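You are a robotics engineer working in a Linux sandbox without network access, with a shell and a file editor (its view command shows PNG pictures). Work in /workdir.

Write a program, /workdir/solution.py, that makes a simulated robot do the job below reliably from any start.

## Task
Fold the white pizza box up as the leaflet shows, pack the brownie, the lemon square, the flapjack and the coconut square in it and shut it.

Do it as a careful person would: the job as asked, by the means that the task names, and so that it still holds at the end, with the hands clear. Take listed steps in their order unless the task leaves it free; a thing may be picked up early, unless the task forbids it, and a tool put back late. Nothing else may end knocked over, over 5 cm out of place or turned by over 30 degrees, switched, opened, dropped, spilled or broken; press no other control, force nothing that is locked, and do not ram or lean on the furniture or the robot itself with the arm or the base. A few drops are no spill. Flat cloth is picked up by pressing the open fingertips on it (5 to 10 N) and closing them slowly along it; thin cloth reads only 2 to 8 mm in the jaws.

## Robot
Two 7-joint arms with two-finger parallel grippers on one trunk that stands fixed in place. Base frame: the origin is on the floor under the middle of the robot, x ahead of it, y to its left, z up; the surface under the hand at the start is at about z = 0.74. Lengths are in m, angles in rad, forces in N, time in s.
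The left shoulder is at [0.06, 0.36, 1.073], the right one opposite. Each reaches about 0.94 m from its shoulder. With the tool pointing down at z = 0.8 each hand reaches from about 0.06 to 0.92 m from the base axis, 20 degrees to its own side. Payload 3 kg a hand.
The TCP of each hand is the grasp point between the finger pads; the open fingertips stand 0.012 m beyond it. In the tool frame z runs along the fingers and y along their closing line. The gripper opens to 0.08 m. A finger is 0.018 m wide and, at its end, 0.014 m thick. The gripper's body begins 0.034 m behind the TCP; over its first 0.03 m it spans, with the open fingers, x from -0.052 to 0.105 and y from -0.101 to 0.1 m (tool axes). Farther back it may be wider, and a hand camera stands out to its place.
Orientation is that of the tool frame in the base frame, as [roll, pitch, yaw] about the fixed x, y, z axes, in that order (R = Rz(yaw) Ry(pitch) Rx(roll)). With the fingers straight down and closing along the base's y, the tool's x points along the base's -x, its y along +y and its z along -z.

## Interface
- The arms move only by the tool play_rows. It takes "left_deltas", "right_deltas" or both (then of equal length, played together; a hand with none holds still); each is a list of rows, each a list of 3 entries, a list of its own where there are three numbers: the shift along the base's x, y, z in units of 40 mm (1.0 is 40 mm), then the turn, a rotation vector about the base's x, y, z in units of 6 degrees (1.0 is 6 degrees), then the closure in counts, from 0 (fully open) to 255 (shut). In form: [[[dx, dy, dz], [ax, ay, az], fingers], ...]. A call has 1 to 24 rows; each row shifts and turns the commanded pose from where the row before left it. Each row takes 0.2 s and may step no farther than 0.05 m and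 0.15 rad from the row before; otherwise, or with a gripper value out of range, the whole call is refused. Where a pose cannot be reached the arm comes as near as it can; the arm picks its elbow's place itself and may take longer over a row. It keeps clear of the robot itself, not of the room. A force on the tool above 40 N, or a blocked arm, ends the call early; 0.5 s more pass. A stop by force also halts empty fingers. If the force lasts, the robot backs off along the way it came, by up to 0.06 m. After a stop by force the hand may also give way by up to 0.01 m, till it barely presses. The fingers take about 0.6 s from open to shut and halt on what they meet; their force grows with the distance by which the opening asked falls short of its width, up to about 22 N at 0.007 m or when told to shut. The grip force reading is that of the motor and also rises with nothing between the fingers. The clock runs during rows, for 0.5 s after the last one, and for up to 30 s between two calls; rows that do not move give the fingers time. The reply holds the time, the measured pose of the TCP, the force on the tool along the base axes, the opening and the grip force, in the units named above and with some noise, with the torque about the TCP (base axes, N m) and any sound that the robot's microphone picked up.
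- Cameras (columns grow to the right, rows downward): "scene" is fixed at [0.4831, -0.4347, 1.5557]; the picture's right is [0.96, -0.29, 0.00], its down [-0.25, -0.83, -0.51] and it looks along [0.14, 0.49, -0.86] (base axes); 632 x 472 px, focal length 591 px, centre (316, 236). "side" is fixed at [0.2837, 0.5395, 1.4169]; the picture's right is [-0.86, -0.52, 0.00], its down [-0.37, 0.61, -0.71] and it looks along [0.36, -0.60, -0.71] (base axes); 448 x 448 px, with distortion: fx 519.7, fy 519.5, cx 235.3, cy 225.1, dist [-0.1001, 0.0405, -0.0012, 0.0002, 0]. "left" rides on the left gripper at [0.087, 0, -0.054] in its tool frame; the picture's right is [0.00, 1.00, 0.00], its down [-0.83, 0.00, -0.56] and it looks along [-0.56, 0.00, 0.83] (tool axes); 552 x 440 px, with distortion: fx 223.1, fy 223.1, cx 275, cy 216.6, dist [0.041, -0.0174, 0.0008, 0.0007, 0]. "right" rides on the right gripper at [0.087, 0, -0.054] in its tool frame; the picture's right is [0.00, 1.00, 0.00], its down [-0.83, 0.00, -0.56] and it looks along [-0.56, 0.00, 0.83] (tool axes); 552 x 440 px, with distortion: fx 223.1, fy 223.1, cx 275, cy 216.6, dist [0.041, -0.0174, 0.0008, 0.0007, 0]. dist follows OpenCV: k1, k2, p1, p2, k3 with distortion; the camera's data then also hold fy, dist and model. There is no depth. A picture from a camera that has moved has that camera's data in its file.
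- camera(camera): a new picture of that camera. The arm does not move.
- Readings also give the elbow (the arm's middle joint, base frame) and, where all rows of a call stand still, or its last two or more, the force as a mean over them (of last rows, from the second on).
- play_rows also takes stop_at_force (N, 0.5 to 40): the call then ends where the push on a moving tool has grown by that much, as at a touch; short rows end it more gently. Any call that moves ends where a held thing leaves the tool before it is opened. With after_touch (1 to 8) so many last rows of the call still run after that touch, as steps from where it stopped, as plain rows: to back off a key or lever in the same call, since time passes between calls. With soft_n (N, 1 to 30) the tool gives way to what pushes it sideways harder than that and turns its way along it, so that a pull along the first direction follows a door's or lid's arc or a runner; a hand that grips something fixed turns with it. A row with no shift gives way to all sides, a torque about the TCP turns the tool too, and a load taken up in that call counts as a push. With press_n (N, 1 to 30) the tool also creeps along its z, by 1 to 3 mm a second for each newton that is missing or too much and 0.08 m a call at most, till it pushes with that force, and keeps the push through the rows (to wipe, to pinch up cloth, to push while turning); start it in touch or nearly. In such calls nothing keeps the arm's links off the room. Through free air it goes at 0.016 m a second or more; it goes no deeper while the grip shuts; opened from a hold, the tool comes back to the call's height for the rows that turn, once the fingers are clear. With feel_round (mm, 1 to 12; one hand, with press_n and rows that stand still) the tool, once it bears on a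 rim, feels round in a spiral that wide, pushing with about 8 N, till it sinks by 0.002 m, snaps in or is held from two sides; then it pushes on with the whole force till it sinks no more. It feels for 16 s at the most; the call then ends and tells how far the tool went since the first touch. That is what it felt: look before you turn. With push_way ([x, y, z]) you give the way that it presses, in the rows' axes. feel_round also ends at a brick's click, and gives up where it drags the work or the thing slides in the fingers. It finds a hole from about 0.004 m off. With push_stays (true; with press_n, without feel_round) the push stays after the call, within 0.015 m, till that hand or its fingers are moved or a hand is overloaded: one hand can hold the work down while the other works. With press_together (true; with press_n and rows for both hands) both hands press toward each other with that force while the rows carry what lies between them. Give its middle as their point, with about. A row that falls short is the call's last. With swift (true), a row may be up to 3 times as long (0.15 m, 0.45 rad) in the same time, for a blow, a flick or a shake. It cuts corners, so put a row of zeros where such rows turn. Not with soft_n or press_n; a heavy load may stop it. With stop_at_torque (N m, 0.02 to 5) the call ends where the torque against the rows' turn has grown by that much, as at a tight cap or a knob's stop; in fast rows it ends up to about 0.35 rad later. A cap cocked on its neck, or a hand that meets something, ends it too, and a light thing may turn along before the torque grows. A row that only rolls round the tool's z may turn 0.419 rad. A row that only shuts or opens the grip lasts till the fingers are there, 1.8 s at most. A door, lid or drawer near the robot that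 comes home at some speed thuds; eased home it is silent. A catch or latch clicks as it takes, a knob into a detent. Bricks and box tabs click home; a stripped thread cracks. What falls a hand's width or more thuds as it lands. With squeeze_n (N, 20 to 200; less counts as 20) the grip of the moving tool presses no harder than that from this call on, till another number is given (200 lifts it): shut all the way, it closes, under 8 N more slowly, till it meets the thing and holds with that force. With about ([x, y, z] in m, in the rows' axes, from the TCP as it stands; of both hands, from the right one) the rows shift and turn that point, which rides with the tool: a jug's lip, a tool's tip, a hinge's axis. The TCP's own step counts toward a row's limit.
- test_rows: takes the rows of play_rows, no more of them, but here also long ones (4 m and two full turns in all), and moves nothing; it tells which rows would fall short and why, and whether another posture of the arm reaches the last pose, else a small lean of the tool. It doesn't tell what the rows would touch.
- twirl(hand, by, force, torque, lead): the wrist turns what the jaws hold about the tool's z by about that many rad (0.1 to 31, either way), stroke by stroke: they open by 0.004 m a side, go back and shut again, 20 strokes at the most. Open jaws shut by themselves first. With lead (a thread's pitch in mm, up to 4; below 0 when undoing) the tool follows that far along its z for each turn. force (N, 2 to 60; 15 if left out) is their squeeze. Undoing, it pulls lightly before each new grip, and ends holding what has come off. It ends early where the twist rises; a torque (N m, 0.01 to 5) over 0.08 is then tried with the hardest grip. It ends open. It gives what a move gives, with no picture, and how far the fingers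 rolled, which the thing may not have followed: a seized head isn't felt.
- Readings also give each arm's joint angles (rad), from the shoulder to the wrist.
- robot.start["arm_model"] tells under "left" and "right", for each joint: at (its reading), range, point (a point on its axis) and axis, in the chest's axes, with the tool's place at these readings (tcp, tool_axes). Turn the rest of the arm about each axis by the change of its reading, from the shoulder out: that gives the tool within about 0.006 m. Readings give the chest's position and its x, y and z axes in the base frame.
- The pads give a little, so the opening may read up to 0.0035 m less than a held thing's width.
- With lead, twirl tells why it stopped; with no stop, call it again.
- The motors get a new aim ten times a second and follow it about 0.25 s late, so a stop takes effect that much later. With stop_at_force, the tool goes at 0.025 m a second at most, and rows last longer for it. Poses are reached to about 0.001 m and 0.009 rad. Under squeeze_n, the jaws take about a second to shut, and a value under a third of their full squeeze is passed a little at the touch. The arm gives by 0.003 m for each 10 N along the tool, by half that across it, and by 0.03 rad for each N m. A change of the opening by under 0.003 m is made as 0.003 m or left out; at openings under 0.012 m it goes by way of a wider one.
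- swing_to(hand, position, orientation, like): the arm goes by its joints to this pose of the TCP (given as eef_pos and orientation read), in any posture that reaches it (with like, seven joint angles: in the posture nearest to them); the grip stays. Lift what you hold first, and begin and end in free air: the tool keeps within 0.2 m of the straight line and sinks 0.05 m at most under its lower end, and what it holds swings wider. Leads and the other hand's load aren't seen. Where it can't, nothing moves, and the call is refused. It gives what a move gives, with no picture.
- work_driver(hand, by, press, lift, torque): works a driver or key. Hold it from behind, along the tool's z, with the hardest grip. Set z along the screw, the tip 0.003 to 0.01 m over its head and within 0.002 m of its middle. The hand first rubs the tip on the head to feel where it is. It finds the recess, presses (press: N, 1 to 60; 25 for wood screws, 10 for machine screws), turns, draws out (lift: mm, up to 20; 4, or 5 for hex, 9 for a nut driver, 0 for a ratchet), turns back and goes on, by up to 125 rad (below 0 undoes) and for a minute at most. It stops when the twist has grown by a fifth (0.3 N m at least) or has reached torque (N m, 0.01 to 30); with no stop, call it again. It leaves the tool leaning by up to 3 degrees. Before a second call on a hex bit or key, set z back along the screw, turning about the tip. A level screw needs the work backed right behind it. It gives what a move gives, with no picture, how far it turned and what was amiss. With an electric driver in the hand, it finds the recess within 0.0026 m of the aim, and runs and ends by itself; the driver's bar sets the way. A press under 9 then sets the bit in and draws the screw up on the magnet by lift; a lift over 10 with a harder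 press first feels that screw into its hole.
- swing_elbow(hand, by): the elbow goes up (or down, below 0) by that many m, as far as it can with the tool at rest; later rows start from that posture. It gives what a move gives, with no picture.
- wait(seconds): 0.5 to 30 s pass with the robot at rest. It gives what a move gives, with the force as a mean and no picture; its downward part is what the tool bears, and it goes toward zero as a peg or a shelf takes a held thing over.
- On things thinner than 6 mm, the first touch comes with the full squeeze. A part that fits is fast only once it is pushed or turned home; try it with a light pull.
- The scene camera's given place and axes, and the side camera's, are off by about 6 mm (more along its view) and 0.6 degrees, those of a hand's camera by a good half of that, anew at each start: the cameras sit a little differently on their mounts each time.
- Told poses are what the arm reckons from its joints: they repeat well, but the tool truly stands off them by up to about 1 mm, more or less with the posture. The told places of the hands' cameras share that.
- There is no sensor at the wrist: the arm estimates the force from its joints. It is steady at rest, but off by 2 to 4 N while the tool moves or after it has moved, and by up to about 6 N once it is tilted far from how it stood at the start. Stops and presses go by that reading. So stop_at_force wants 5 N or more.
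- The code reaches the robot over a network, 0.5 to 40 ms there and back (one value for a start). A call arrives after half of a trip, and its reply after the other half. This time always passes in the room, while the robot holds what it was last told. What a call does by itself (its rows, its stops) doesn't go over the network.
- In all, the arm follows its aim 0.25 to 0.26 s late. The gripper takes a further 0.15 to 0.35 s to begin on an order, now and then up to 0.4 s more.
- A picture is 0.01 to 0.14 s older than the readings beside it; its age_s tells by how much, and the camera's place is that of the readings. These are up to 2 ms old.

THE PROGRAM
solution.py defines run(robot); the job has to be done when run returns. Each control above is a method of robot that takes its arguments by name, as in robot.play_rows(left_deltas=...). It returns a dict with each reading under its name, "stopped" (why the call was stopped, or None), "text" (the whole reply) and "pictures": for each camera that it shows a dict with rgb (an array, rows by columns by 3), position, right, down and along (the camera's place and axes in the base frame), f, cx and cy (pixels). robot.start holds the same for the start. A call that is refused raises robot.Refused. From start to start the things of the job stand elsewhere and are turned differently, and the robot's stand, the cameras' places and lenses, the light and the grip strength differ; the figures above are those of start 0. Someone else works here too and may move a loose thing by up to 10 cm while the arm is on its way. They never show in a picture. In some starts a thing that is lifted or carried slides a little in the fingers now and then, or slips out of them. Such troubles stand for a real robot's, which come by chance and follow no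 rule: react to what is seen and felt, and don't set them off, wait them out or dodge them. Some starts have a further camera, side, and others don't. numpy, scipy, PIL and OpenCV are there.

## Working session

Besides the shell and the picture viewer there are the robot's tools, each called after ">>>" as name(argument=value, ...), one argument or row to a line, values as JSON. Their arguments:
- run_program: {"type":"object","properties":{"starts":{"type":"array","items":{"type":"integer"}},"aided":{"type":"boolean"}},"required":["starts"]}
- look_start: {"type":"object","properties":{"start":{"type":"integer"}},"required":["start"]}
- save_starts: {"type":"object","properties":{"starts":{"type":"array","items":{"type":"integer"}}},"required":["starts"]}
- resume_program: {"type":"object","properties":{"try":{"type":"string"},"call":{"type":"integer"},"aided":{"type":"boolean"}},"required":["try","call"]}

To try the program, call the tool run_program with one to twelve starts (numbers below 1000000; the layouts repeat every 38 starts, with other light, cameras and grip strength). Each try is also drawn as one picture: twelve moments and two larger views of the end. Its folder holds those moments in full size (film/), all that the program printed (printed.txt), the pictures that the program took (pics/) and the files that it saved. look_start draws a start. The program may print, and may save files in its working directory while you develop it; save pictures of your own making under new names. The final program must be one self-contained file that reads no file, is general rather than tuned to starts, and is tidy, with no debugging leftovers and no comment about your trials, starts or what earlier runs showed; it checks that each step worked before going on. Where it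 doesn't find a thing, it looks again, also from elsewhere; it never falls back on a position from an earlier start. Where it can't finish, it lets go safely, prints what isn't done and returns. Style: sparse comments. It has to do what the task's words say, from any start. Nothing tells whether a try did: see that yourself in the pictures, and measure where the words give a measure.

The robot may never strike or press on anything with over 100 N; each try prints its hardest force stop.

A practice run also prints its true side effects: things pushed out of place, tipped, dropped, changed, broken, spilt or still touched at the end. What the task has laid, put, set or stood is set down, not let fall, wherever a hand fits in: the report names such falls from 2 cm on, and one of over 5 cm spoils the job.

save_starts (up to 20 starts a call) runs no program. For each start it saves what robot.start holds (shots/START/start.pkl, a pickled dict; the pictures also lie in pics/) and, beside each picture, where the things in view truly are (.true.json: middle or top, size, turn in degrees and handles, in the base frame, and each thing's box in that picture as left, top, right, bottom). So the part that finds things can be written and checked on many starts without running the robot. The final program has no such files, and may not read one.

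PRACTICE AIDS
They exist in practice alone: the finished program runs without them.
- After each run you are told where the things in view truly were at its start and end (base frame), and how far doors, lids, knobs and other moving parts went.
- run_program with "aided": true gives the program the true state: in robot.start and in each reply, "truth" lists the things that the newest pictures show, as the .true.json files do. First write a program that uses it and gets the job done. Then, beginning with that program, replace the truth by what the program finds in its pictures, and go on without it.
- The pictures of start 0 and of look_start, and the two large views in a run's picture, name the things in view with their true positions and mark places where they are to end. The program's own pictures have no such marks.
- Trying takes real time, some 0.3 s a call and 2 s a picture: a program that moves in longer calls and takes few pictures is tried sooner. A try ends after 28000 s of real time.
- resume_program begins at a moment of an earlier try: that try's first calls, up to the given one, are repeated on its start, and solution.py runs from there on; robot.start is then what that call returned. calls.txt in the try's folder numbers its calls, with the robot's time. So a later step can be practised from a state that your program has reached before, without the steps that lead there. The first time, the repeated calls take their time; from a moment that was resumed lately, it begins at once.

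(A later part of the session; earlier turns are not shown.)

```bash
cd /workdir; cat src/fold.py src/lid.py src/shut.py
```

```text
class Panel:
    """A panel by a point of its crease, its direction when flat and its length."""

    def __init__(self, x, y, out, length):
        self.crease, self.out, self.length = vec(x, y, CARD / 2), out, length

    def way(self, angle):
        return cos(angle) * self.out + sin(angle) * EZ

    def point(self, angle, radius, off=0.0):
        """The point at `radius` from the crease and `off` outside the panel's middle plane."""
        return self.crease + radius * self.way(angle) + off * self.way(angle - 90)

    def pad_at(self, corner, lean, aside=0.0):
        """The pose that has the end of the outer finger's pad at `corner`."""
        tilt = turn(-EY, aside)
        return corner - LIFT_OPENING / 2 * tilt @ self.way(-lean), tilt @ posture(-EX, self.out, lean), counts(LIFT_OPENING)


def outer_side(hand):
    return EY if hand == FRONT else -EY


def above_card(hand, x, y):
    return vec(x, y, CARD + 0.008), posture(outer_side(hand)), OPEN


def hold_down(hands, hand, force=20):
    hands.shift(hand, -0.008 * EZ, step=0.002)
    hands.press(hand, force)


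def take_card(hands, poses):
    hands.play({hand: [(tip, axes, SHUT)] for hand, (tip, axes, *_) in poses.items()})
    if not all(0.0012 < hands.read(hand, 'opening') < 0.008 for hand in poses):
        raise Trouble('the jaws did not get the card')


LIFT_OPENING, LIFT_LEAN = 0.05, 4.0


def edge_pose(panel, angle, push, sink, aside=0.0):
    """The pose that has the pad's end `push` within the free edge of a panel at `angle`, and `sink` under it."""
    corner = panel.point(angle, panel.length - push, np.interp(angle, [60, 150], [0, 0.0015])) - sink * EZ
    return panel.pad_at(corner, np.interp(angle, [15, 60, 120], [LIFT_LEAN, 15, 22]), np.interp(angle, [30, 90], [0, aside]))


def before_edge(panel, first=0):
    return edge_pose(panel, first, -0.005, -0.006)


def lift_edge(hands, hand, panel, first, top, aside=0.0):
    """Folds a panel from the angle `first` to `top` with a finger pad pressed on its free edge."""
    push, sink = 0.004, 0.0022
    hands.follow(hand, [edge_pose(panel, first, *offsets) for offsets in
                        ((-0.005, -0.002), (-0.005, sink), (-0.005, sink), (-0.001, sink), (push, sink))])
    # The finger's give tells how hard its pad bears on the edge.
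    push += np.clip(2.2 * (0.002 - hands.read(hand, 'opening') + LIFT_OPENING), -0.002, 0.004)
    path = [edge_pose(panel, first, push, sink)] * 2
    for angle in (4, 9, *np.linspace(15, top, max(int(top / 9), 2))):
        if angle > first:
            overlap = np.interp(angle - first / 2, [30, 80, 110, 150 - first / 4], [push, 0.003, 0.003, 0])
            path.append(edge_pose(panel, angle, overlap, np.interp(angle, [40, 80], [sink, 0]), aside))
    hands.follow(hand, path)


def ear_panel(side, end):
    return Panel(side * (0.104 if end > 0 else 0.114), end * 0.083, end * EY, 0.0595 if end > 0 else 0.055)


def ear_poses(side, end, compact=False, first=0):
    """Where the hand that lifts an ear and the one that holds the blank begin."""
    hand, holder = (FRONT, BACK) if end > 0 else (BACK, FRONT)
    spot = (-side * 0.05, 0.06) if compact else (side * 0.045, -0.205 if end > 0 else 0.128)
    return {hand: before_edge(ear_panel(side, end), first), holder: above_card(holder, *spot)}


def fold_ear(hands, side, end, compact, rest):
    """Folds an ear, which rests at the angle `rest`, so far over that it stays upright."""
    first = np.clip(rest - 14, 0, 45)
    hand, holder = poses = ear_poses(side, end, compact, first)
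    hands.travel(poses)
    hold_down(hands, holder, 28 if compact else 22)
    lift_edge(hands, hand, ear_panel(side, end), first, 160 if end > 0 else 163, 12 if side < 0 else 0)
    hands.wait(1.5)
    note(hands, 'pressed')
    hands.shift(hand, -0.07 * hands.aim(hand)[1][:, 2], step=0.02)


def side_pose(hand, side, angle, gap=0.0):
    """The pose that has a fingertip on the cut-off corner of an ear whose side stands at `angle`."""
    wall = Panel(side * 0.0817, 0.083 * outer_side(hand)[1], side * EX, 0.0463)
    shoulder, reach, grip, ahead = (0.040, -FINGER, SHUT, 0.006) if hand == FRONT else (0.035, 0.04, OPEN, 0.001)
    corner = wall.point(angle, wall.length - 0.003, -shoulder - 0.006) + gap * wall.way(angle + 27)
    if angle > 63:
        corner[2] = wall.point(angle, wall.length, -shoulder)[2]
    if not gap:
        corner -= np.interp(angle, [0, 40, 63, 90], [0.001, 0.003, 0.005, 0.006]) * EZ
        corner -= np.interp(angle, [50, 90], [0, ahead]) * wall.out
    return corner - reach * wall.out, posture(outer_side(hand)), grip


def push_side(hands, hand, side, force, first=0):
    """Stands a side up, and keeps pressing on its ear."""
    hands.travel({hand: side_pose(hand, side, first, 0.007)}, height=0.09)
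    hands.follow(hand, [side_pose(hand, side, angle) for angle in (*range(first, 72, 8), 72, 77, 81, 85, 88, 90)])
    if hands.force(hand)[2] < 3:
        raise Trouble('a side did not come up')
    hands.press(hand, force)


def raise_sides(hands):
    hands.travel({BACK: above_card(BACK, 0.0, -0.15), FRONT: (vec(0.14, 0.083, 0.09), posture(EY), SHUT)})
    hold_down(hands, BACK, 28)
    push_side(hands, FRONT, 1, 14)
    hands.wait(1.5)
    push_side(hands, FRONT, -1, 16)
    push_side(hands, BACK, 1, 28, 40)
    note(hands, 'sides')


def roll_pose(wall, fold, lean, opening, gap=0.0):
    """The pose that has the back of the inner finger on the outside of the inner wall."""
    front = Panel(0.0, 0.0867, EY, 0.048)
    hinge = front.point(wall, 0.048) + 0.0066 * front.way(wall + fold / 2)
    slope = wall + fold
    edge = hinge + 0.0452 * front.way(slope) + CARD / 2 * front.way(slope - 90)
    corner = edge - 0.011 * front.way(max(slope, 90 - lean)) + gap * EY
    return corner + (FINGER + opening / 2) * front.way(-lean), posture(-EX, EY, lean), counts(opening)


INNER_WALL = Panel(0.0, 0.1395, EY, 0.047)
ROLL_START = roll_pose(0, 22, 5, 0, 0.008)


def roll_front(hands, started):
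    """Raises the front wall and rolls the inner wall over the ears, while the back hand holds the sides up."""
    if not started:
        hands.travel({FRONT: before_edge(INNER_WALL)}, height=0.09)
        lift_edge(hands, FRONT, INNER_WALL, 0, 70)
        hands.shift(FRONT, 0.04 * EY + 0.015 * EZ)
        note(hands, 'inner lifted')
    hands.travel({FRONT: ROLL_START}, height=0.1 if started else 0.06)
    hands.follow(FRONT, [roll_pose(*step, 0) for step in ((0, 24, 5), (3, 32, 8), (10, 42, 12), (20, 52, 16), (30, 58, 20))]
                 + [roll_pose(30, 58, 20, opening) for opening in (0.012, 0.012, 0.024, 0.024, 0.035, 0.035)])
    note(hands, 'half rolled')
    hands.follow(FRONT, [roll_pose(wall, fold, 22, 0.05)
                         for wall, fold in ((40, 62), (50, 65), (60, 68), (70, 70), (80, 73), (90, 76))])
    for inward in (0.0, 0.003, 0.005):
        # The inner wall only clears the ears once the outer finger has the front wall upright.
        hands.follow(FRONT, [(vec(0, y - inward, z), posture(-EX, EY, 22), counts(opening)) for y, z, opening in
                             ((0.086, 0.046, 0.05), (0.086, 0.042, 0.05), (0.083, 0.042, 0.035), (0.079, 0.042, 0.035),
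                              (0.074, 0.043, 0.035), (0.069, 0.043, 0.035))])
        if not hands.follow(FRONT, [(vec(0, 0.069 - inward, z), posture(-EX, EY, lean)) for z, lean in
                                    ((0.039, 18), (0.033, 14), (0.027, 12))], stop_at_force=20):
            break
        note(hands, 'blocked')
        hands.follow(FRONT, [roll_pose(90, 76, 22, 0.05)] * 3)
    else:
        raise Trouble('the inner wall does not go down')
    hands.follow(FRONT, [(vec(0, 0.071 - inward / 2, 0.019),)] + [on_wall(0.019, 10, 0.028)] * 2 + [on_wall(0.011, 8, 0.028)] * 2)
    note(hands, 'rolled')


def on_wall(height, lean, width, grip=None):
    """The pose that has the fingers astride the rolled wall, where that is `width` thick."""
    return vec(0, 0.0882 - width / 2, height), posture(-EX, EY, lean), counts(width) if grip is None else grip


def latch(hands):
    """Pinches the inner wall upright and pushes it down with the palm, till both tabs have clicked into their slots."""
    def move(*path):
        if hands.clicks < 2:
            hands.follow(FRONT, path)

    def bear_down():
        for _ in range(4):
            missing = 34 - hands.force(FRONT)[2]
            if missing > 3:
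                move(*[(hands.aim(FRONT)[0] + missing * (hands.drift(FRONT) - 0.00042 * EZ),)] * 3)

    loose = counts(0.0122)
    move(*[on_wall(0.009, 5, 0.020)] * 2)
    move(*[on_wall(0.009, 2, 0.012, SHUT)] * 2)
    for opening in (0.0091, 0.0088, 0.0094, 0.0084) * 3:
        with contextlib.suppress(Trouble):
            for _ in range(5):
                if hands.read(FRONT, 'opening') > 0.011:
                    move(*[on_wall(0.0085, 0, 0.010, SHUT)] * 4)
            move(*[on_wall(0.006, 0, 0.010, loose)] * 3)
            bear_down()
            move(*[on_wall(0.003, 0, 0.010, loose)] * 2, *[on_wall(0.003, 0, 0.010, counts(opening))] * 4)
            bear_down()
    hands.follow(FRONT, [on_wall(0.009, 0, 0.010, counts(0.06))] * 4, free=True)
    hands.shift(FRONT, 0.07 * EZ, free=True)
    note(hands, 'clicks', hands.clicks)


def make_tray(hands, started):
    hands.clicks = 0
    raise_sides(hands)
    roll_front(hands, started)
    hands.follow(BACK, [(vec(*hands.at(BACK)[0][:2], 0.06),)], step=0.01, free=True)
    latch(hands)


def latch_again(hands):
    hands.travel({FRONT: on_wall(0.019, 0, 0.010, counts(0.045))})
    latch(hands)


RIMS = {'near wing': Panel(-0.077, -0.24, -EX, 0.04), 'far wing': Panel(0.077, -0.24, EX, 0.04),
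        'flap': Panel(0.0, -0.2976, -EY, 0.04)}
SWING = 38
LID_HOLDER = vec(0, -0.168, 0.014), posture(EY, EY, 15), counts(0.056)


def swung(name, angle):
    """The pose of the hand that holds a side wall, with the box swung up about the crease of a wing or the flap."""
    panel, wing = RIMS[name], name != 'flap'
    grip = vec(0.0822 if name == 'near wing' else -0.0822, -0.035, 0.028)
    pivot = panel.crease + (0.006 * panel.out - CARD / 2 * EZ if wing else 0)
    axis = np.cross(EZ, panel.out)
    return pivot + turn(axis, angle) @ (grip - pivot), turn(axis, angle if wing else angle / 3) @ posture(EY)


def bend_poses(name):
    """Where the hand that holds a wing or the flap down and the one that takes a side wall begin."""
    panel, wing = RIMS[name], name != 'flap'
    foot = 0.0145 if wing else 0.0093
    stand = panel.crease + (0.023 - foot) * panel.out + (0.0095 + foot * sin(15)) * EZ
    return {BACK: (stand, posture(-EY, panel.out, 15), SHUT if wing else counts(0.05)), FRONT: (*swung(name, 0), counts(0.03))}


def bend_rim(hands, name):
    """Starts the fold of a wing or the flap: it is held flat while the box is swung up about its crease."""
    hands.travel(bend_poses(name), height=0.09)
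    hold_down(hands, BACK, 26)
    take_card(hands, {FRONT: swung(name, 0)})
    try:
        hands.follow(FRONT, [swung(name, angle) for angle in np.linspace(0, SWING, 11)])
        hands.wait(1.0)
        note(hands, 'bent')
        hands.follow(FRONT, [swung(name, angle) for angle in np.linspace(SWING, 18, 4)])
    finally:
        hands.shift(BACK, 0.04 * EZ, step=0.01)
        hands.follow(FRONT, [swung(name, angle) for angle in (13, 8, 4, 1, 0)] + [(*swung(name, 0), counts(0.04))])


def rim_pose(name, angle, gap=0.0):
    """The pose that has a finger behind the free edge of a wing or the flap at `angle`."""
    panel, wing = RIMS[name], name != 'flap'
    aside = turn(EX, wing * np.interp(angle, [30, 100], [8, 15]))
    lean = np.interp(angle, [20, 50, 100, 160], [8, 15, 15, 5])
    corner = panel.point(angle, panel.length, CARD / 2) - 0.008 * panel.way(max(angle, 90 - lean)) - 0.026 * wing * EY
    corner += (gap - np.interp(angle, [90, 130], [0.003, 0])) * panel.out - np.interp(angle, [100, 160], [0, 0.004]) * EZ
    corner[2] = max(corner[2], 0.002 + 0.018 * sin(lean))
    return (corner + (-0.037 if wing else 0.009) * aside @ panel.way(-lean), aside @ posture(-EY, panel.out, lean),
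            counts(0.074 if wing else 0.05))


def fold_rim(hands, name, top):
    """Folds a started wing or flap over, while the other hand holds the lid flat."""
    hands.travel({BACK: rim_pose(name, 17, 0.014), FRONT: LID_HOLDER}, height=0.09)
    hold_down(hands, FRONT, 26)
    hands.follow(BACK, [rim_pose(name, 17, 0.005), rim_pose(name, 17), rim_pose(name, 21, -0.001)]
                 + [rim_pose(name, angle) for angle in np.linspace(27, top, int(top / 10))])
    hands.wait(1.5)
    note(hands, 'pressed')
    hands.follow(BACK, [rim_pose(name, angle, 0.003) for angle in np.linspace(top, top * 0.45, 4)[1:]]
                 + [(rim_pose(name, top * 0.4, 0.003)[0] + 0.05 * EZ,)])
    hands.follow(FRONT, [LID_HOLDER], step=0.01)


def behind(y, z, lean):
    """The pose that has the front corners of the back hand's fingertips at (y, z)."""
    return vec(0, y, z) - 0.009 * vec(0, cos(lean), sin(lean)), posture(-EY, -EY, lean), counts(0.06)


def before(y, z, lean):
    """The pose that has the inner corners of the front hand's fingertips at (y, z)."""
    return vec(0, y, z) + 0.009 * vec(0, cos(lean), -sin(lean)), posture(EY, EY, lean), counts(0.06)


def astride(lean):
    """The back hand's pose with its fingers on the box's back corner and its body over the lid."""
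    along, ahead = vec(0, sin(lean), cos(lean)), vec(0, cos(lean), -sin(lean))
    return vec(0, -0.0865, 0.0505) - 0.041 * along - 0.009 * ahead, posture(-EY, EY, lean)


def under_lid(angle, radius=0.194):
    return behind(-0.0867 - radius * cos(angle), radius * sin(angle), np.interp(angle, [8, 19, 50], [25, 40, 50]))


DOWN_THE_LID = [(-0.084, 0.15, 50), (-0.086, 0.115, 42), (-0.101, 0.095, 25), (-0.101, 0.036, 25)]


def stand_lid(hands, first):
    """Gets behind the lid, which rests above the angle `first`, and pushes the back wall upright."""
    hands.travel({BACK: under_lid(first, 0.245)}, height=0.23)
    hands.follow(BACK, [under_lid(first + 1, 0.205)] + [under_lid(angle) for angle in np.linspace(first + 6, 90, (96 - first) // 7)])
    note(hands, 'upright')
    hands.follow(BACK, [behind(*place) for place in DOWN_THE_LID], step=0.015)
    note(hands, 'back wall')


def raise_lid(hands, top=65):
    """Breaks the back crease in, so that the lid stays half raised."""
    hinge, wing, wall = vec(0, -0.0867, CARD / 2), vec(-0.0755, -0.24, 0.026), vec(0.0822, 0.052, 0.032)
    hands.travel({BACK: (wing, posture(-EY), counts(0.03)), FRONT: (wall, posture(EY, EY, 15), counts(0.03))})
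    take_card(hands, {BACK: (wing, None), FRONT: (wall, None)})
    hands.shift(FRONT, -0.004 * EZ)

    def pose(angle):
        return hinge + turn(-EX, angle) @ (wing - hinge), turn(-EX, angle / 3) @ posture(-EY)

    hands.follow(BACK, [pose(angle) for angle in np.linspace(0, top, 12)] + [pose(top)] * 4)
    note(hands, 'raised')
    hands.follow(BACK, [pose(angle) for angle in np.linspace(top, 33, 4)] + [(*pose(33), counts(0.03))])
    hands.shift(BACK, vec(0, 0.01, 0.06))
    stand_lid(hands, 7)
    hands.wait(1.0)
    hands.follow(BACK, [behind(*place) for place in DOWN_THE_LID[::-1]] + [under_lid(angle) for angle in (85, 70, 55, 40)]
                 + [under_lid(33), under_lid(30, 0.25)], step=0.03)
    hands.follow(FRONT, [(wall, None, counts(0.04))])
    hands.shift(FRONT, 0.06 * EZ, free=True)
    note(hands, 'half raised')


def shut_lid(hands):
    hands.travel({FRONT: before(0.0836, 0.063, 40)}, height=0.1)
    hands.shift(FRONT, -0.010 * EZ)
    hands.shift(FRONT, -0.002 * EZ - 0.002 * EY)
    hands.press(FRONT, 20)
    stand_lid(hands, 30)
    hands.follow(BACK, [behind(-0.0865, 0.036, 20), behind(-0.0865, 0.036, 0), behind(-0.0865, 0.024, 0)], step=0.006)
    note(hands, 'half shut')
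    hands.follow(FRONT, [before(0.09, 0.064, 40), before(0.13, 0.08, 30), before(0.15, 0.09, 8)], step=0.01, free=True)
    note(hands, 'free')
    hands.follow(BACK, [astride(0)], step=0.005)
    note(hands, 'lower')
    hands.follow(FRONT, [before(0.125, 0.068, 8)], free=True)
    hands.follow(FRONT, [before(0.10, 0.068, 8), before(0.087, 0.062, 8)], step=0.006)
    note(hands, 'touched')
    hands.follow(FRONT, [before(0.0735, 0.057, 8)], step=0.005)
    note(hands, 'pushed')
    for lean, y in ((11, 0.0735), (17, 0.0735), (22, 0.077), (22, 0.095)):
        hands.play({BACK: [astride(lean)] * 3, FRONT: [before(y, 0.057, 8)] * 3})
        note(hands, 'tuck', lean)
    hands.follow(FRONT, [before(0.12, 0.09, 8)], step=0.02)
    hands.follow(BACK, [(astride(20)[0] + vec(0, -0.015, 0.015), astride(10)[1]), (vec(0, -0.17, 0.1), posture(-EY))], step=0.01)
    note(hands, 'back off')
```

```bash
cd /workdir; cat src/room.py src/plan.py src/pack.py
```

```text
CAKE, CAKE_HEIGHT = 0.048, 0.022
# The top of each cake against the card's white: its range of hues, least saturation and range of brightness.
CAKE_COLOURS = {'brownie': (132, 170, 0.18, -3.0, -0.6), 'lemon square': (85, 107, 0.40, -1.4, 0.6),
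                'flapjack': (114, 130, 0.30, -1.6, 0.4), 'coconut square': (175, 225, 0.14, -1.0, 0.6)}
FAN = np.array([(cos(angle), sin(angle)) for angle in range(0, 360, 15)])
CAKE_POINTS = np.array([(*(0.020 * vec(x, y) + (0.004 - bevel) * way), z)
                        for x in (-1, 1) for y in (-1, 1) for way in FAN[::2] if way[0] * x > -0.01 and way[1] * y > -0.01
                        for bevel, z in ((0.001, 0), (0, 0.002), (0, CAKE_HEIGHT - 0.002), (0.002, CAKE_HEIGHT))])


def patches(mask, least):
    """The connected parts of a mask that have at least so many pixels."""
    labels, count = ndimage.label(mask)
    return [labels == index for index in np.flatnonzero(np.bincount(labels.ravel())[1:] >= least) + 1]


def hull(mask):
    return cv2.fillConvexPoly(np.zeros(mask.shape, np.uint8), cv2.convexHull(cv2.findNonZero(mask.astype(np.uint8))), 1) > 0


def cake_mask(view, name, reach=25):
    """The pixels of a cake's colour, with the darker sides next to them."""
    across, along, brightness = np.moveaxis(view.tints, 2, 0)
    hue, saturation = np.degrees(np.arctan2(along, across)) % 360, np.hypot(across, along)
    seeds = np.zeros(hue.shape, int)
    for label, (first, last, least, darkest, brightest) in enumerate(CAKE_COLOURS.values(), 1):
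        alike = (hue > first) & (hue < last) & (saturation > least) & (brightness > darkest) & (brightness < brightest)
        seeds[ndimage.binary_opening(alike, np.ones((4, 4)))] = label
    away, nearest = ndimage.distance_transform_edt(seeds == 0, return_indices=True)
    warmth = saturation * (hue > 85) * (hue < 225) / np.where(hue > 170, 0.12, 0.22) + np.maximum(-0.9 - brightness, 0) / 0.7
    mask = (seeds[tuple(nearest)] == list(CAKE_COLOURS).index(name) + 1) & (away < reach) & (warmth > 1)
    mask = ndimage.binary_opening(ndimage.binary_closing(mask), np.ones((3, 3)))
    # Blur makes a dark thing look smaller.
    return (ndimage.binary_dilation(mask, np.ones((3, 3))) if name == 'brownie' else mask) & (view.clear > 0)


def fit_cake(shapes, height):
    """The misfit, foot and yaw of the cake that has these outlines; two views also give its height."""
    pixels = [np.argwhere(shape)[:, ::-1] for _, shape in shapes]
    extents = [(points @ FAN.T).max(0) + 0.3 for points in pixels]
    start = shapes[0][0].locate(pixels[0].mean(0), height + CAKE_HEIGHT / 2)
    scales = [(start - view.eye) @ view.axes[:, 2] / view.picture['f'] for view, _ in shapes]
    if not 0.03 < np.ptp(pixels[0], axis=0).max() * scales[0] < 0.11:
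        return np.inf, start, 0.0

    def foot(values):
        return vec(*values[:2], TABLE + height + values[2] * (len(shapes) > 1))

    def misses(values):
        points = foot(values) + CAKE_POINTS @ turn(EZ, values[3]).T
        return np.concatenate([((view.project(points) @ FAN.T).max(0) - extent) * scale
                               for (view, _), extent, scale in zip(shapes, extents, scales)])

    fit = min((optimize.least_squares(misses, [*start[:2], 0, yaw], x_scale=[1, 1, 1, 2000], loss='soft_l1', f_scale=0.001,
                                      max_nfev=15) for yaw in (0, 30, 60)), key=lambda fit: fit.cost)
    return np.abs(fit.fun).mean(), foot(fit.x), (fit.x[3] + 45) % 90 - 45


def sightings(view, name, height=0.006):
    """(misfit, foot, yaw, outline) of all in a view that looks like this cake, the likeliest first."""
    found = []
    for patch in patches(cake_mask(view, name), 80):
        shape = hull(patch)
        ring = cv2.dilate(shape.astype(np.uint8), np.ones((9, 9), np.uint8)) > cv2.dilate(shape.astype(np.uint8), None)
        if patch.sum() > 0.7 * shape.sum() and np.percentile(view.tints[ring, 2], 60) > -0.9:
            misfit, foot, yaw = fit_cake([(view, shape)], height)
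            found.append((misfit + 0.003 * (view.clear[ring] == 0).mean(), foot, yaw, (view, shape)))
    return sorted((sighting for sighting in found if sighting[0] < 0.004), key=lambda sighting: sighting[0])


def slide_in_hand(view, name, corners, axes):
    """How far along the tool's x and z a held cake lies from these corners; None where it isn't seen."""
    column, row = np.round(view.project(corners.mean(0))).astype(int)
    band = cake_mask(view, name, 70)[:, column - 15:column + 16].mean(1) > 0.5
    runs = [np.flatnonzero(run) for run in patches(ndimage.binary_closing(band, np.ones(7)), 40)]
    if not runs:
        return None
    rows = min(runs, key=lambda run: abs(run.mean() - row))

    def misses(slide):
        expected = view.project(corners + axes[:, ::2] @ slide)[:, 1]
        return np.array([expected.min() - rows[0], expected.max() - rows[-1], *(slide * 300)])

    return optimize.least_squares(misses, np.zeros(2), x_scale=0.001).x


def distances(mask):
    """Each cell's distance from the mask, negative within it."""
    return (ndimage.distance_transform_edt(~mask) - ndimage.distance_transform_edt(mask)) * STEP


class Room:
    """Where the cakes are, and how far each spot of the table is from its edge and from the things on it."""

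    def __init__(self):
        self.cakes, self.low = {}, np.zeros(GRID.shape[:2], bool)
        self.to_edge = self.to_any = self.to_tall = None

    def find_cakes(self, views, names):
        for name in names:
            found = [sighting for view in views for sighting in sightings(view, name) if sighting[0] < 0.002]
            self.cakes.pop(name, None)
            if found:
                self.cakes[name] = min(found, key=lambda sighting: sighting[0])[1:3]

    def chart(self, views, box):
        green, wood, card, seen = np.zeros((4, *GRID.shape[:2]), bool)
        for view in views:
            across, along, brightness = np.moveaxis(cv2.GaussianBlur(view.tints, (0, 0), 0.8), 2, 0)
            images = (np.hypot(across - 0.1, 0.6 * (along - 0.055)) < 0.055) & (brightness > -1.0), \
                     (np.hypot(across + 0.21, 0.6 * (along - 0.3)) < 0.1) & (brightness > -1.0), box.cover(view), view.clear
            for layer, image in zip((green, wood, card, seen), images):
                layer |= plan_view(view, image.astype(np.float32)) > 0.5
        tops = [hull(np.any(parts, 0)) for parts in (patches(ndimage.binary_opening(green, iterations=2), 300),
                                                     patches(ndimage.binary_opening(wood, iterations=2), 2500)) if parts]
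        if not tops:
            raise Trouble('the table is not in sight')
        table = ndimage.binary_closing(np.any(tops, 0), np.ones((7, 7)))
        things = ndimage.binary_opening(table & ~(green | card | (wood & ~tops[0])), np.ones((3, 3)))
        for foot, _ in self.cakes.values():
            self.low |= np.linalg.norm(GRID - foot[:2], axis=2) < 0.072
        tall = ndimage.binary_opening(things & ~self.low, np.ones((4, 4))) | (~seen & (GRID[..., 0] > 0.5))
        self.to_edge, self.to_any, self.to_tall = -distances(table), distances(things | tall), distances(tall)


BODY = np.array([(x, y, -0.046) for x in (-0.03, 0.03) for y in (-0.1, -0.05, 0.05, 0.1)]
                + [(x, y, z) for x, z in ((-0.052, -0.058), (0.07, -0.054), (0.105, -0.054), (0.117, -0.073))
                   for y in (-0.04, 0, 0.04)])


def hand_points(tip, axes, grip=OPEN):
    half = 0.04 * (1 - grip / 255)
    fingers = [(x, side * (half + out), z) for x in (-0.009, 0.009) for side in (-1, 1)
               for out, z in ((0, 0), (FINGER, 0), (0.026, -0.025))]
    return tip + np.vstack([fingers, BODY]) @ axes.T


def spare_reach(arm, tips, way):
    """How much farther the arm could stretch with its fingers pointing along `way`."""
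    wrists = tips - 0.222 * way - SHOULDERS[arm]
    along = wrists @ way
    return 0.715 - np.hypot(along, np.linalg.norm(wrists - along[..., None] * way, axis=-1) - 0.088)


class Stage:
    """What a part of the job needs: room for the hands' outermost poses, and table under the spots that bear on it."""

    def __init__(self, poses, spots):
        self.poses, self.spots = poses, np.array([(x, y, 0) for x, y in spots])
        points = np.vstack([hand_points(*pose) for _, pose in poses])
        self.low, self.high = points[points[:, 2] < 0.038], points[points[:, 2] < 0.14]

    def margins(self, room, box, spots, yaw):
        """The least margin that is left with the box at each of these spots."""
        axes = frame((0, 0, yaw), box.mirrored)[0]

        def least(field, points):
            cells = np.round((spots[:, None] + (points @ axes.T)[:, :2] - GRID[0, 0]) / STEP).astype(int)
            return field[tuple(np.moveaxis(np.clip(cells, 0, np.array(field.shape) - 1), 2, 0))].min(1)

        origins = np.column_stack([spots, np.full(len(spots), TABLE)])
        reaches = [spare_reach(arm_of(hand, box.mirrored), origins + axes @ tip, axes @ posture[:, 2]) - 0.007
                   for hand, (tip, posture, *_) in self.poses]
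        return np.min([least(room.to_any, np.vstack([self.low, box.outline()])) - 0.004, least(room.to_tall, self.high) - 0.004,
                       least(room.to_edge, self.spots), *reaches], 0)


def best_place(room, box, stage, following):
    """Where the box should lie for a stage, and the margin there."""
    spots = GRID[85:170:1, 140:305:2].reshape(-1, 2)
    best = -np.inf, None, None
    for yaw in range(-8, 9, 4):
        margins = np.minimum(stage.margins(room, box, spots, yaw), 0.02)
        likely = margins > margins.max() - 0.008
        scores = margins[likely] - 0.00025 * abs(yaw) - 0.01 * np.linalg.norm(spots[likely] - box.place[:2], axis=1)
        scores -= 0.03 * np.maximum(np.abs(spots[likely, 1]) - 0.04, 0)
        if following:
            scores += 0.1 * np.clip(following.margins(room, box, spots[likely], yaw), -0.03, 0.014)
        index = scores.argmax()
        best = max(best, (scores[index], margins[likely][index], vec(*spots[likely][index], yaw)), key=lambda entry: entry[0])
    return best[2], best[1]


def way_to(room, box, goal, handle):
    """The places by which the box is slid to its goal, bent round what stands in the way."""
    def way(bend, hurry):
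        parts = np.linspace(0, 1, 4 + int(max(np.linalg.norm(goal[:2] - box.place[:2]) / 0.012, abs(goal[2] - box.place[2]) / 2.5)))
        return [box.place + (goal - box.place) * vec(part, part, part ** hurry) + 4 * part * (1 - part) * vec(*bend, 0)
                for part in parts[1:]]

    def score(option):
        margins = [handle.margins(room, box, place[None, :2], place[2])[0] for place in way(*option)]
        return np.mean(np.minimum(np.array(margins) - 0.008, 0) ** 3) * 1e5 - 0.01 * np.hypot(*option[0]) - 1e-4 * (option[1] != 1)

    return way(*max((((x, y), hurry) for x in (0, -0.015, -0.03, -0.05) for y in (0, -0.02, 0.02) for hurry in (1, 0.5, 2)), key=score))


def slide(hands, box, way, handle):
    """Takes the box by an ear or a wall and slides it through these places."""
    hand, (tip, axes, grip) = handle.poses[0]
    hands.travel({hand: (tip, axes, grip)}, height=0.1)
    take_card(hands, {hand: (tip, axes)})
    turns = [hands.axes.T @ frame(place, box.mirrored)[0] for place in way]
    path = [(box.to_work(box.to_base(tip, place)), spin @ axes) for place, spin in zip(way, turns)]
    hands.follow(hand, path + [(*path[-1], grip)])
    box.place = way[-1]


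FLOOR_SPOTS = [(x, y) for x in (-0.085, 0.085) for y in (-0.09, 0.09)]
EAR_HANDLE = Stage([(BACK, (vec(-0.104, -0.083, 0.03), posture(-EX), counts(0.04)))], [(0.0, -0.07)])
WALL_HANDLE = Stage([(FRONT, (vec(-0.0822, -0.02, 0.03), posture(EY), counts(0.03)))], [(0.0, -0.07)])
TRAY = Stage([item for side in (-1, 1) for end in (-1, 1) for item in ear_poses(side, end).items()]
             + [(FRONT, side_pose(FRONT, side, 0, 0.007)) for side in (-1, 1)] + [(BACK, side_pose(BACK, 1, 40, 0.007))]
             + [(FRONT, before_edge(INNER_WALL)), (FRONT, ROLL_START)],
             FLOOR_SPOTS + [(-0.095, -0.205), (-0.095, 0.128), (0, 0.2)])
NEAR_RIM = Stage([item for name in ('near wing', 'flap') for item in (*bend_poses(name).items(), (FRONT, swung(name, SWING)))],
                 [(-0.105, -0.25), (-0.08, -0.09), (-0.08, 0.09), (-0.04, -0.325)])
FAR_RIM = Stage([*bend_poses('far wing').items(), (FRONT, swung('far wing', SWING)), (FRONT, LID_HOLDER),
                 *[(BACK, rim_pose(name, 17, 0.014)) for name in RIMS]], [(-0.05, -0.18), (-0.05, 0.09), (-0.05, -0.3)])
PACKING = Stage([(BACK, under_lid(7, 0.245)), (BACK, astride(22)), (FRONT, before(0.0836, 0.053, 40)), (FRONT, before(0.15, 0.09, 8)),
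                 (FRONT, (vec(0.11, 0.052, 0.028), posture(EY, EY, 15), counts(0.04)))], FLOOR_SPOTS + [(-0.06, -0.3)])


# Each cake's place on the floor, and whether the jaws close across the box there.
PLACES = {'brownie': (0.016, -0.049, True), 'lemon square': (-0.042, -0.022, False),
          'flapjack': (-0.016, 0.040, True), 'coconut square': (0.042, 0.021, False)}
PINCH_HEIGHT, PAD_MIDDLE, CARRY_RISE = 0.0135, 0.0065, 0.056
AROUND, HOLDING, LOOSE = counts(0.063), counts(0.046), counts(0.055)
FINGERS = np.array([(x, side * (0.0315 + out), z) for x in (-0.009, 0, 0.009) for side in (-1, 1)
                    for out, z in ((0, 0), (0.005, 0), (0.01, 0), (FINGER, 0), (0.02, -0.015), (0.026, -0.025))])


def pinch(point, yaw, lean):
    """The pose that has the pads on `point`; at yaw 0 the camera is on the near side, and the hand leans to it."""
    axes = turn(EZ, yaw) @ posture(-EX, -EX, lean)
    return point + PAD_MIDDLE * axes[:, 2], axes


def parked(hands, hand):
    return hands.to_work(SHOULDERS[hands.arm[hand]] + vec(0.42, 0, -0.06), posture(-EX))


def fits(tip, axes, cakes):
    """Whether the open hand stays off the box's walls and these cakes."""
    fingers, body = tip + FINGERS @ axes.T, tip + BODY @ axes.T
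    off_fingers, off_body = (np.abs(points[:, :2]).max(1) - 0.082 for points in (fingers, body))
    on_cakes = [(np.abs((fingers - foot) @ turn(EZ, yaw)) < vec(CAKE / 2, CAKE / 2, CAKE_HEIGHT) + 0.002).all(1) for foot, yaw in cakes]
    return not (np.any(on_cakes) or (np.abs(off_fingers) < 0.004).any() or ((off_body < 0.01) & (body[:, 2] < 0.0535)).any())


class Grip:
    """A way to take a cake: the hand's yaw and lean, and how far short of the cake's middle the pads lie."""

    def __init__(self, hand, foot, yaw, turned, lean, short):
        self.hand, self.foot, self.yaw, self.lean, self.short = hand, foot, yaw + turned, lean, short
        self.outward = turn(EZ, self.yaw) @ EX * (-1 if lean < 0 else 1)
        self.point = foot + PINCH_HEIGHT * EZ - short * self.outward

    def pose(self, rise=0.0):
        return pinch(self.point + rise * EZ, self.yaw, self.lean)

    def near(self, other, distance):
        return np.linalg.norm(self.foot - other.foot) < distance and abs(self.yaw - other.yaw) < 15

    def approach(self):
        """Poses that turn the hand high up and on the robot's side of the cake."""
        return [pinch(self.point - 0.1 * EX + 0.11 * EZ, self.yaw * part, self.lean * part) for part in (0.5, 1)]

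    def cake(self, tip, axes):
        """The held cake's corners, with the hand at this pose."""
        first_tip, first_axes = self.pose()
        return tip + (self.foot + CAKE_POINTS @ turn(EZ, self.yaw).T - first_tip) @ first_axes @ axes.T


def plan_grip(hands, hand, foot, yaw, others):
    """The grip that reaches a cake with the least lean."""
    yaw, roll = (yaw + 45) % 90 - 45, -outer_side(hand)[1]
    ways = [(0, lean, short) for lean, short in ((0, 0), (5, 0), (10, 0), (14, 0.002), (18, 0.004), (22, 0.006), (25, 0.008))]
    ways += [(180 * roll, -lean, short) for lean, short in ((20, 0.004), (26, 0.006), (32, 0.008), (38, 0.010), (44, 0.012))]
    ways += [(turned, 0, short) for short in (0, 0.008, -0.008) for turned in (90 * roll, 0, -90 * roll)]
    for way in ways:
        grip = Grip(hand, foot, yaw, *way)
        farther = [(tip + 0.004 * EX, axes) for tip, axes in (grip.pose(0.07), grip.pose())]
        if fits(*grip.pose(), others) and hands.reaches(hand, grip.approach() + farther):
            return grip
    raise Trouble('a cake is out of reach')


def take_cake(hands, grip):
    hands.follow(grip.hand, [grip.pose(rise) for rise in (0.015, 0.005, 0)], free=True)
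    hands.follow(grip.hand, [(*grip.pose(), HOLDING)])
    hands.follow(grip.hand, [grip.pose(rise) for rise in (0.003, 0.012)])


def setting(grip, name, angle, slid=0.0):
    """The pose over a cake's place while the cake, which hangs at `angle`, turns down about its low edge."""
    x, y, across = PLACES[name]
    yaw = -90 * outer_side(grip.hand)[1] * across
    ahead, reach = turn(EZ, yaw) @ EX, CAKE / 2 + grip.short
    slack = reach - reach * cos(angle) + PINCH_HEIGHT * sin(angle)
    point = vec(x, y, CARD + reach * sin(angle) + PINCH_HEIGHT * cos(angle))
    return point + ((0.6 * slack - grip.short) * (-1 if grip.lean < 0 else 1) + slid) * ahead, yaw


def flight(grip, name):
    """The poses that take a cake over the wall."""
    end, yaw = setting(grip, name, abs(grip.lean))
    start = vec(*grip.point[:2], CARD + PINCH_HEIGHT)
    return [pinch(start + (end - start) * part + CARRY_RISE * EZ, grip.yaw + (yaw - grip.yaw) * part, grip.lean * (1 - part))
            for part in np.linspace(0, 1, 9)]


def carry_cake(hands, grip, name):
    try:
        hands.follow(grip.hand, flight(grip, name), step=0.03)
    except Trouble:
        put_cake_back(hands, grip, name)
        raise


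def put_cake_back(hands, grip, name):
    path, here = flight(grip, name), hands.at(grip.hand)[0]
    reached = np.argmin([np.linalg.norm(tip - here) for tip, _ in path])
    hands.follow(grip.hand, path[reached::-1] + [grip.pose(rise) for rise in (0.02, 0.005, 0)], step=0.03)


def set_cake_down(hands, grip, name, slid):
    tilt = abs(grip.lean)
    over, yaw = setting(grip, name, tilt, slid)
    path = [pinch(over + part * CARRY_RISE * EZ, yaw, 0) for part in (1, 0.6, 0.25, 0.08)]
    hands.follow(grip.hand, path + [pinch(*setting(grip, name, angle, slid), 0) for angle in np.linspace(tilt, 0, 2 + int(tilt / 8))])


def let_cake_go(hands, hand):
    hands.shift(hand, np.zeros(3), LOOSE)
    hands.follow(hand, [(vec(*hands.aim(hand)[0][:2], 0.075),)], step=0.02, free=True)
```

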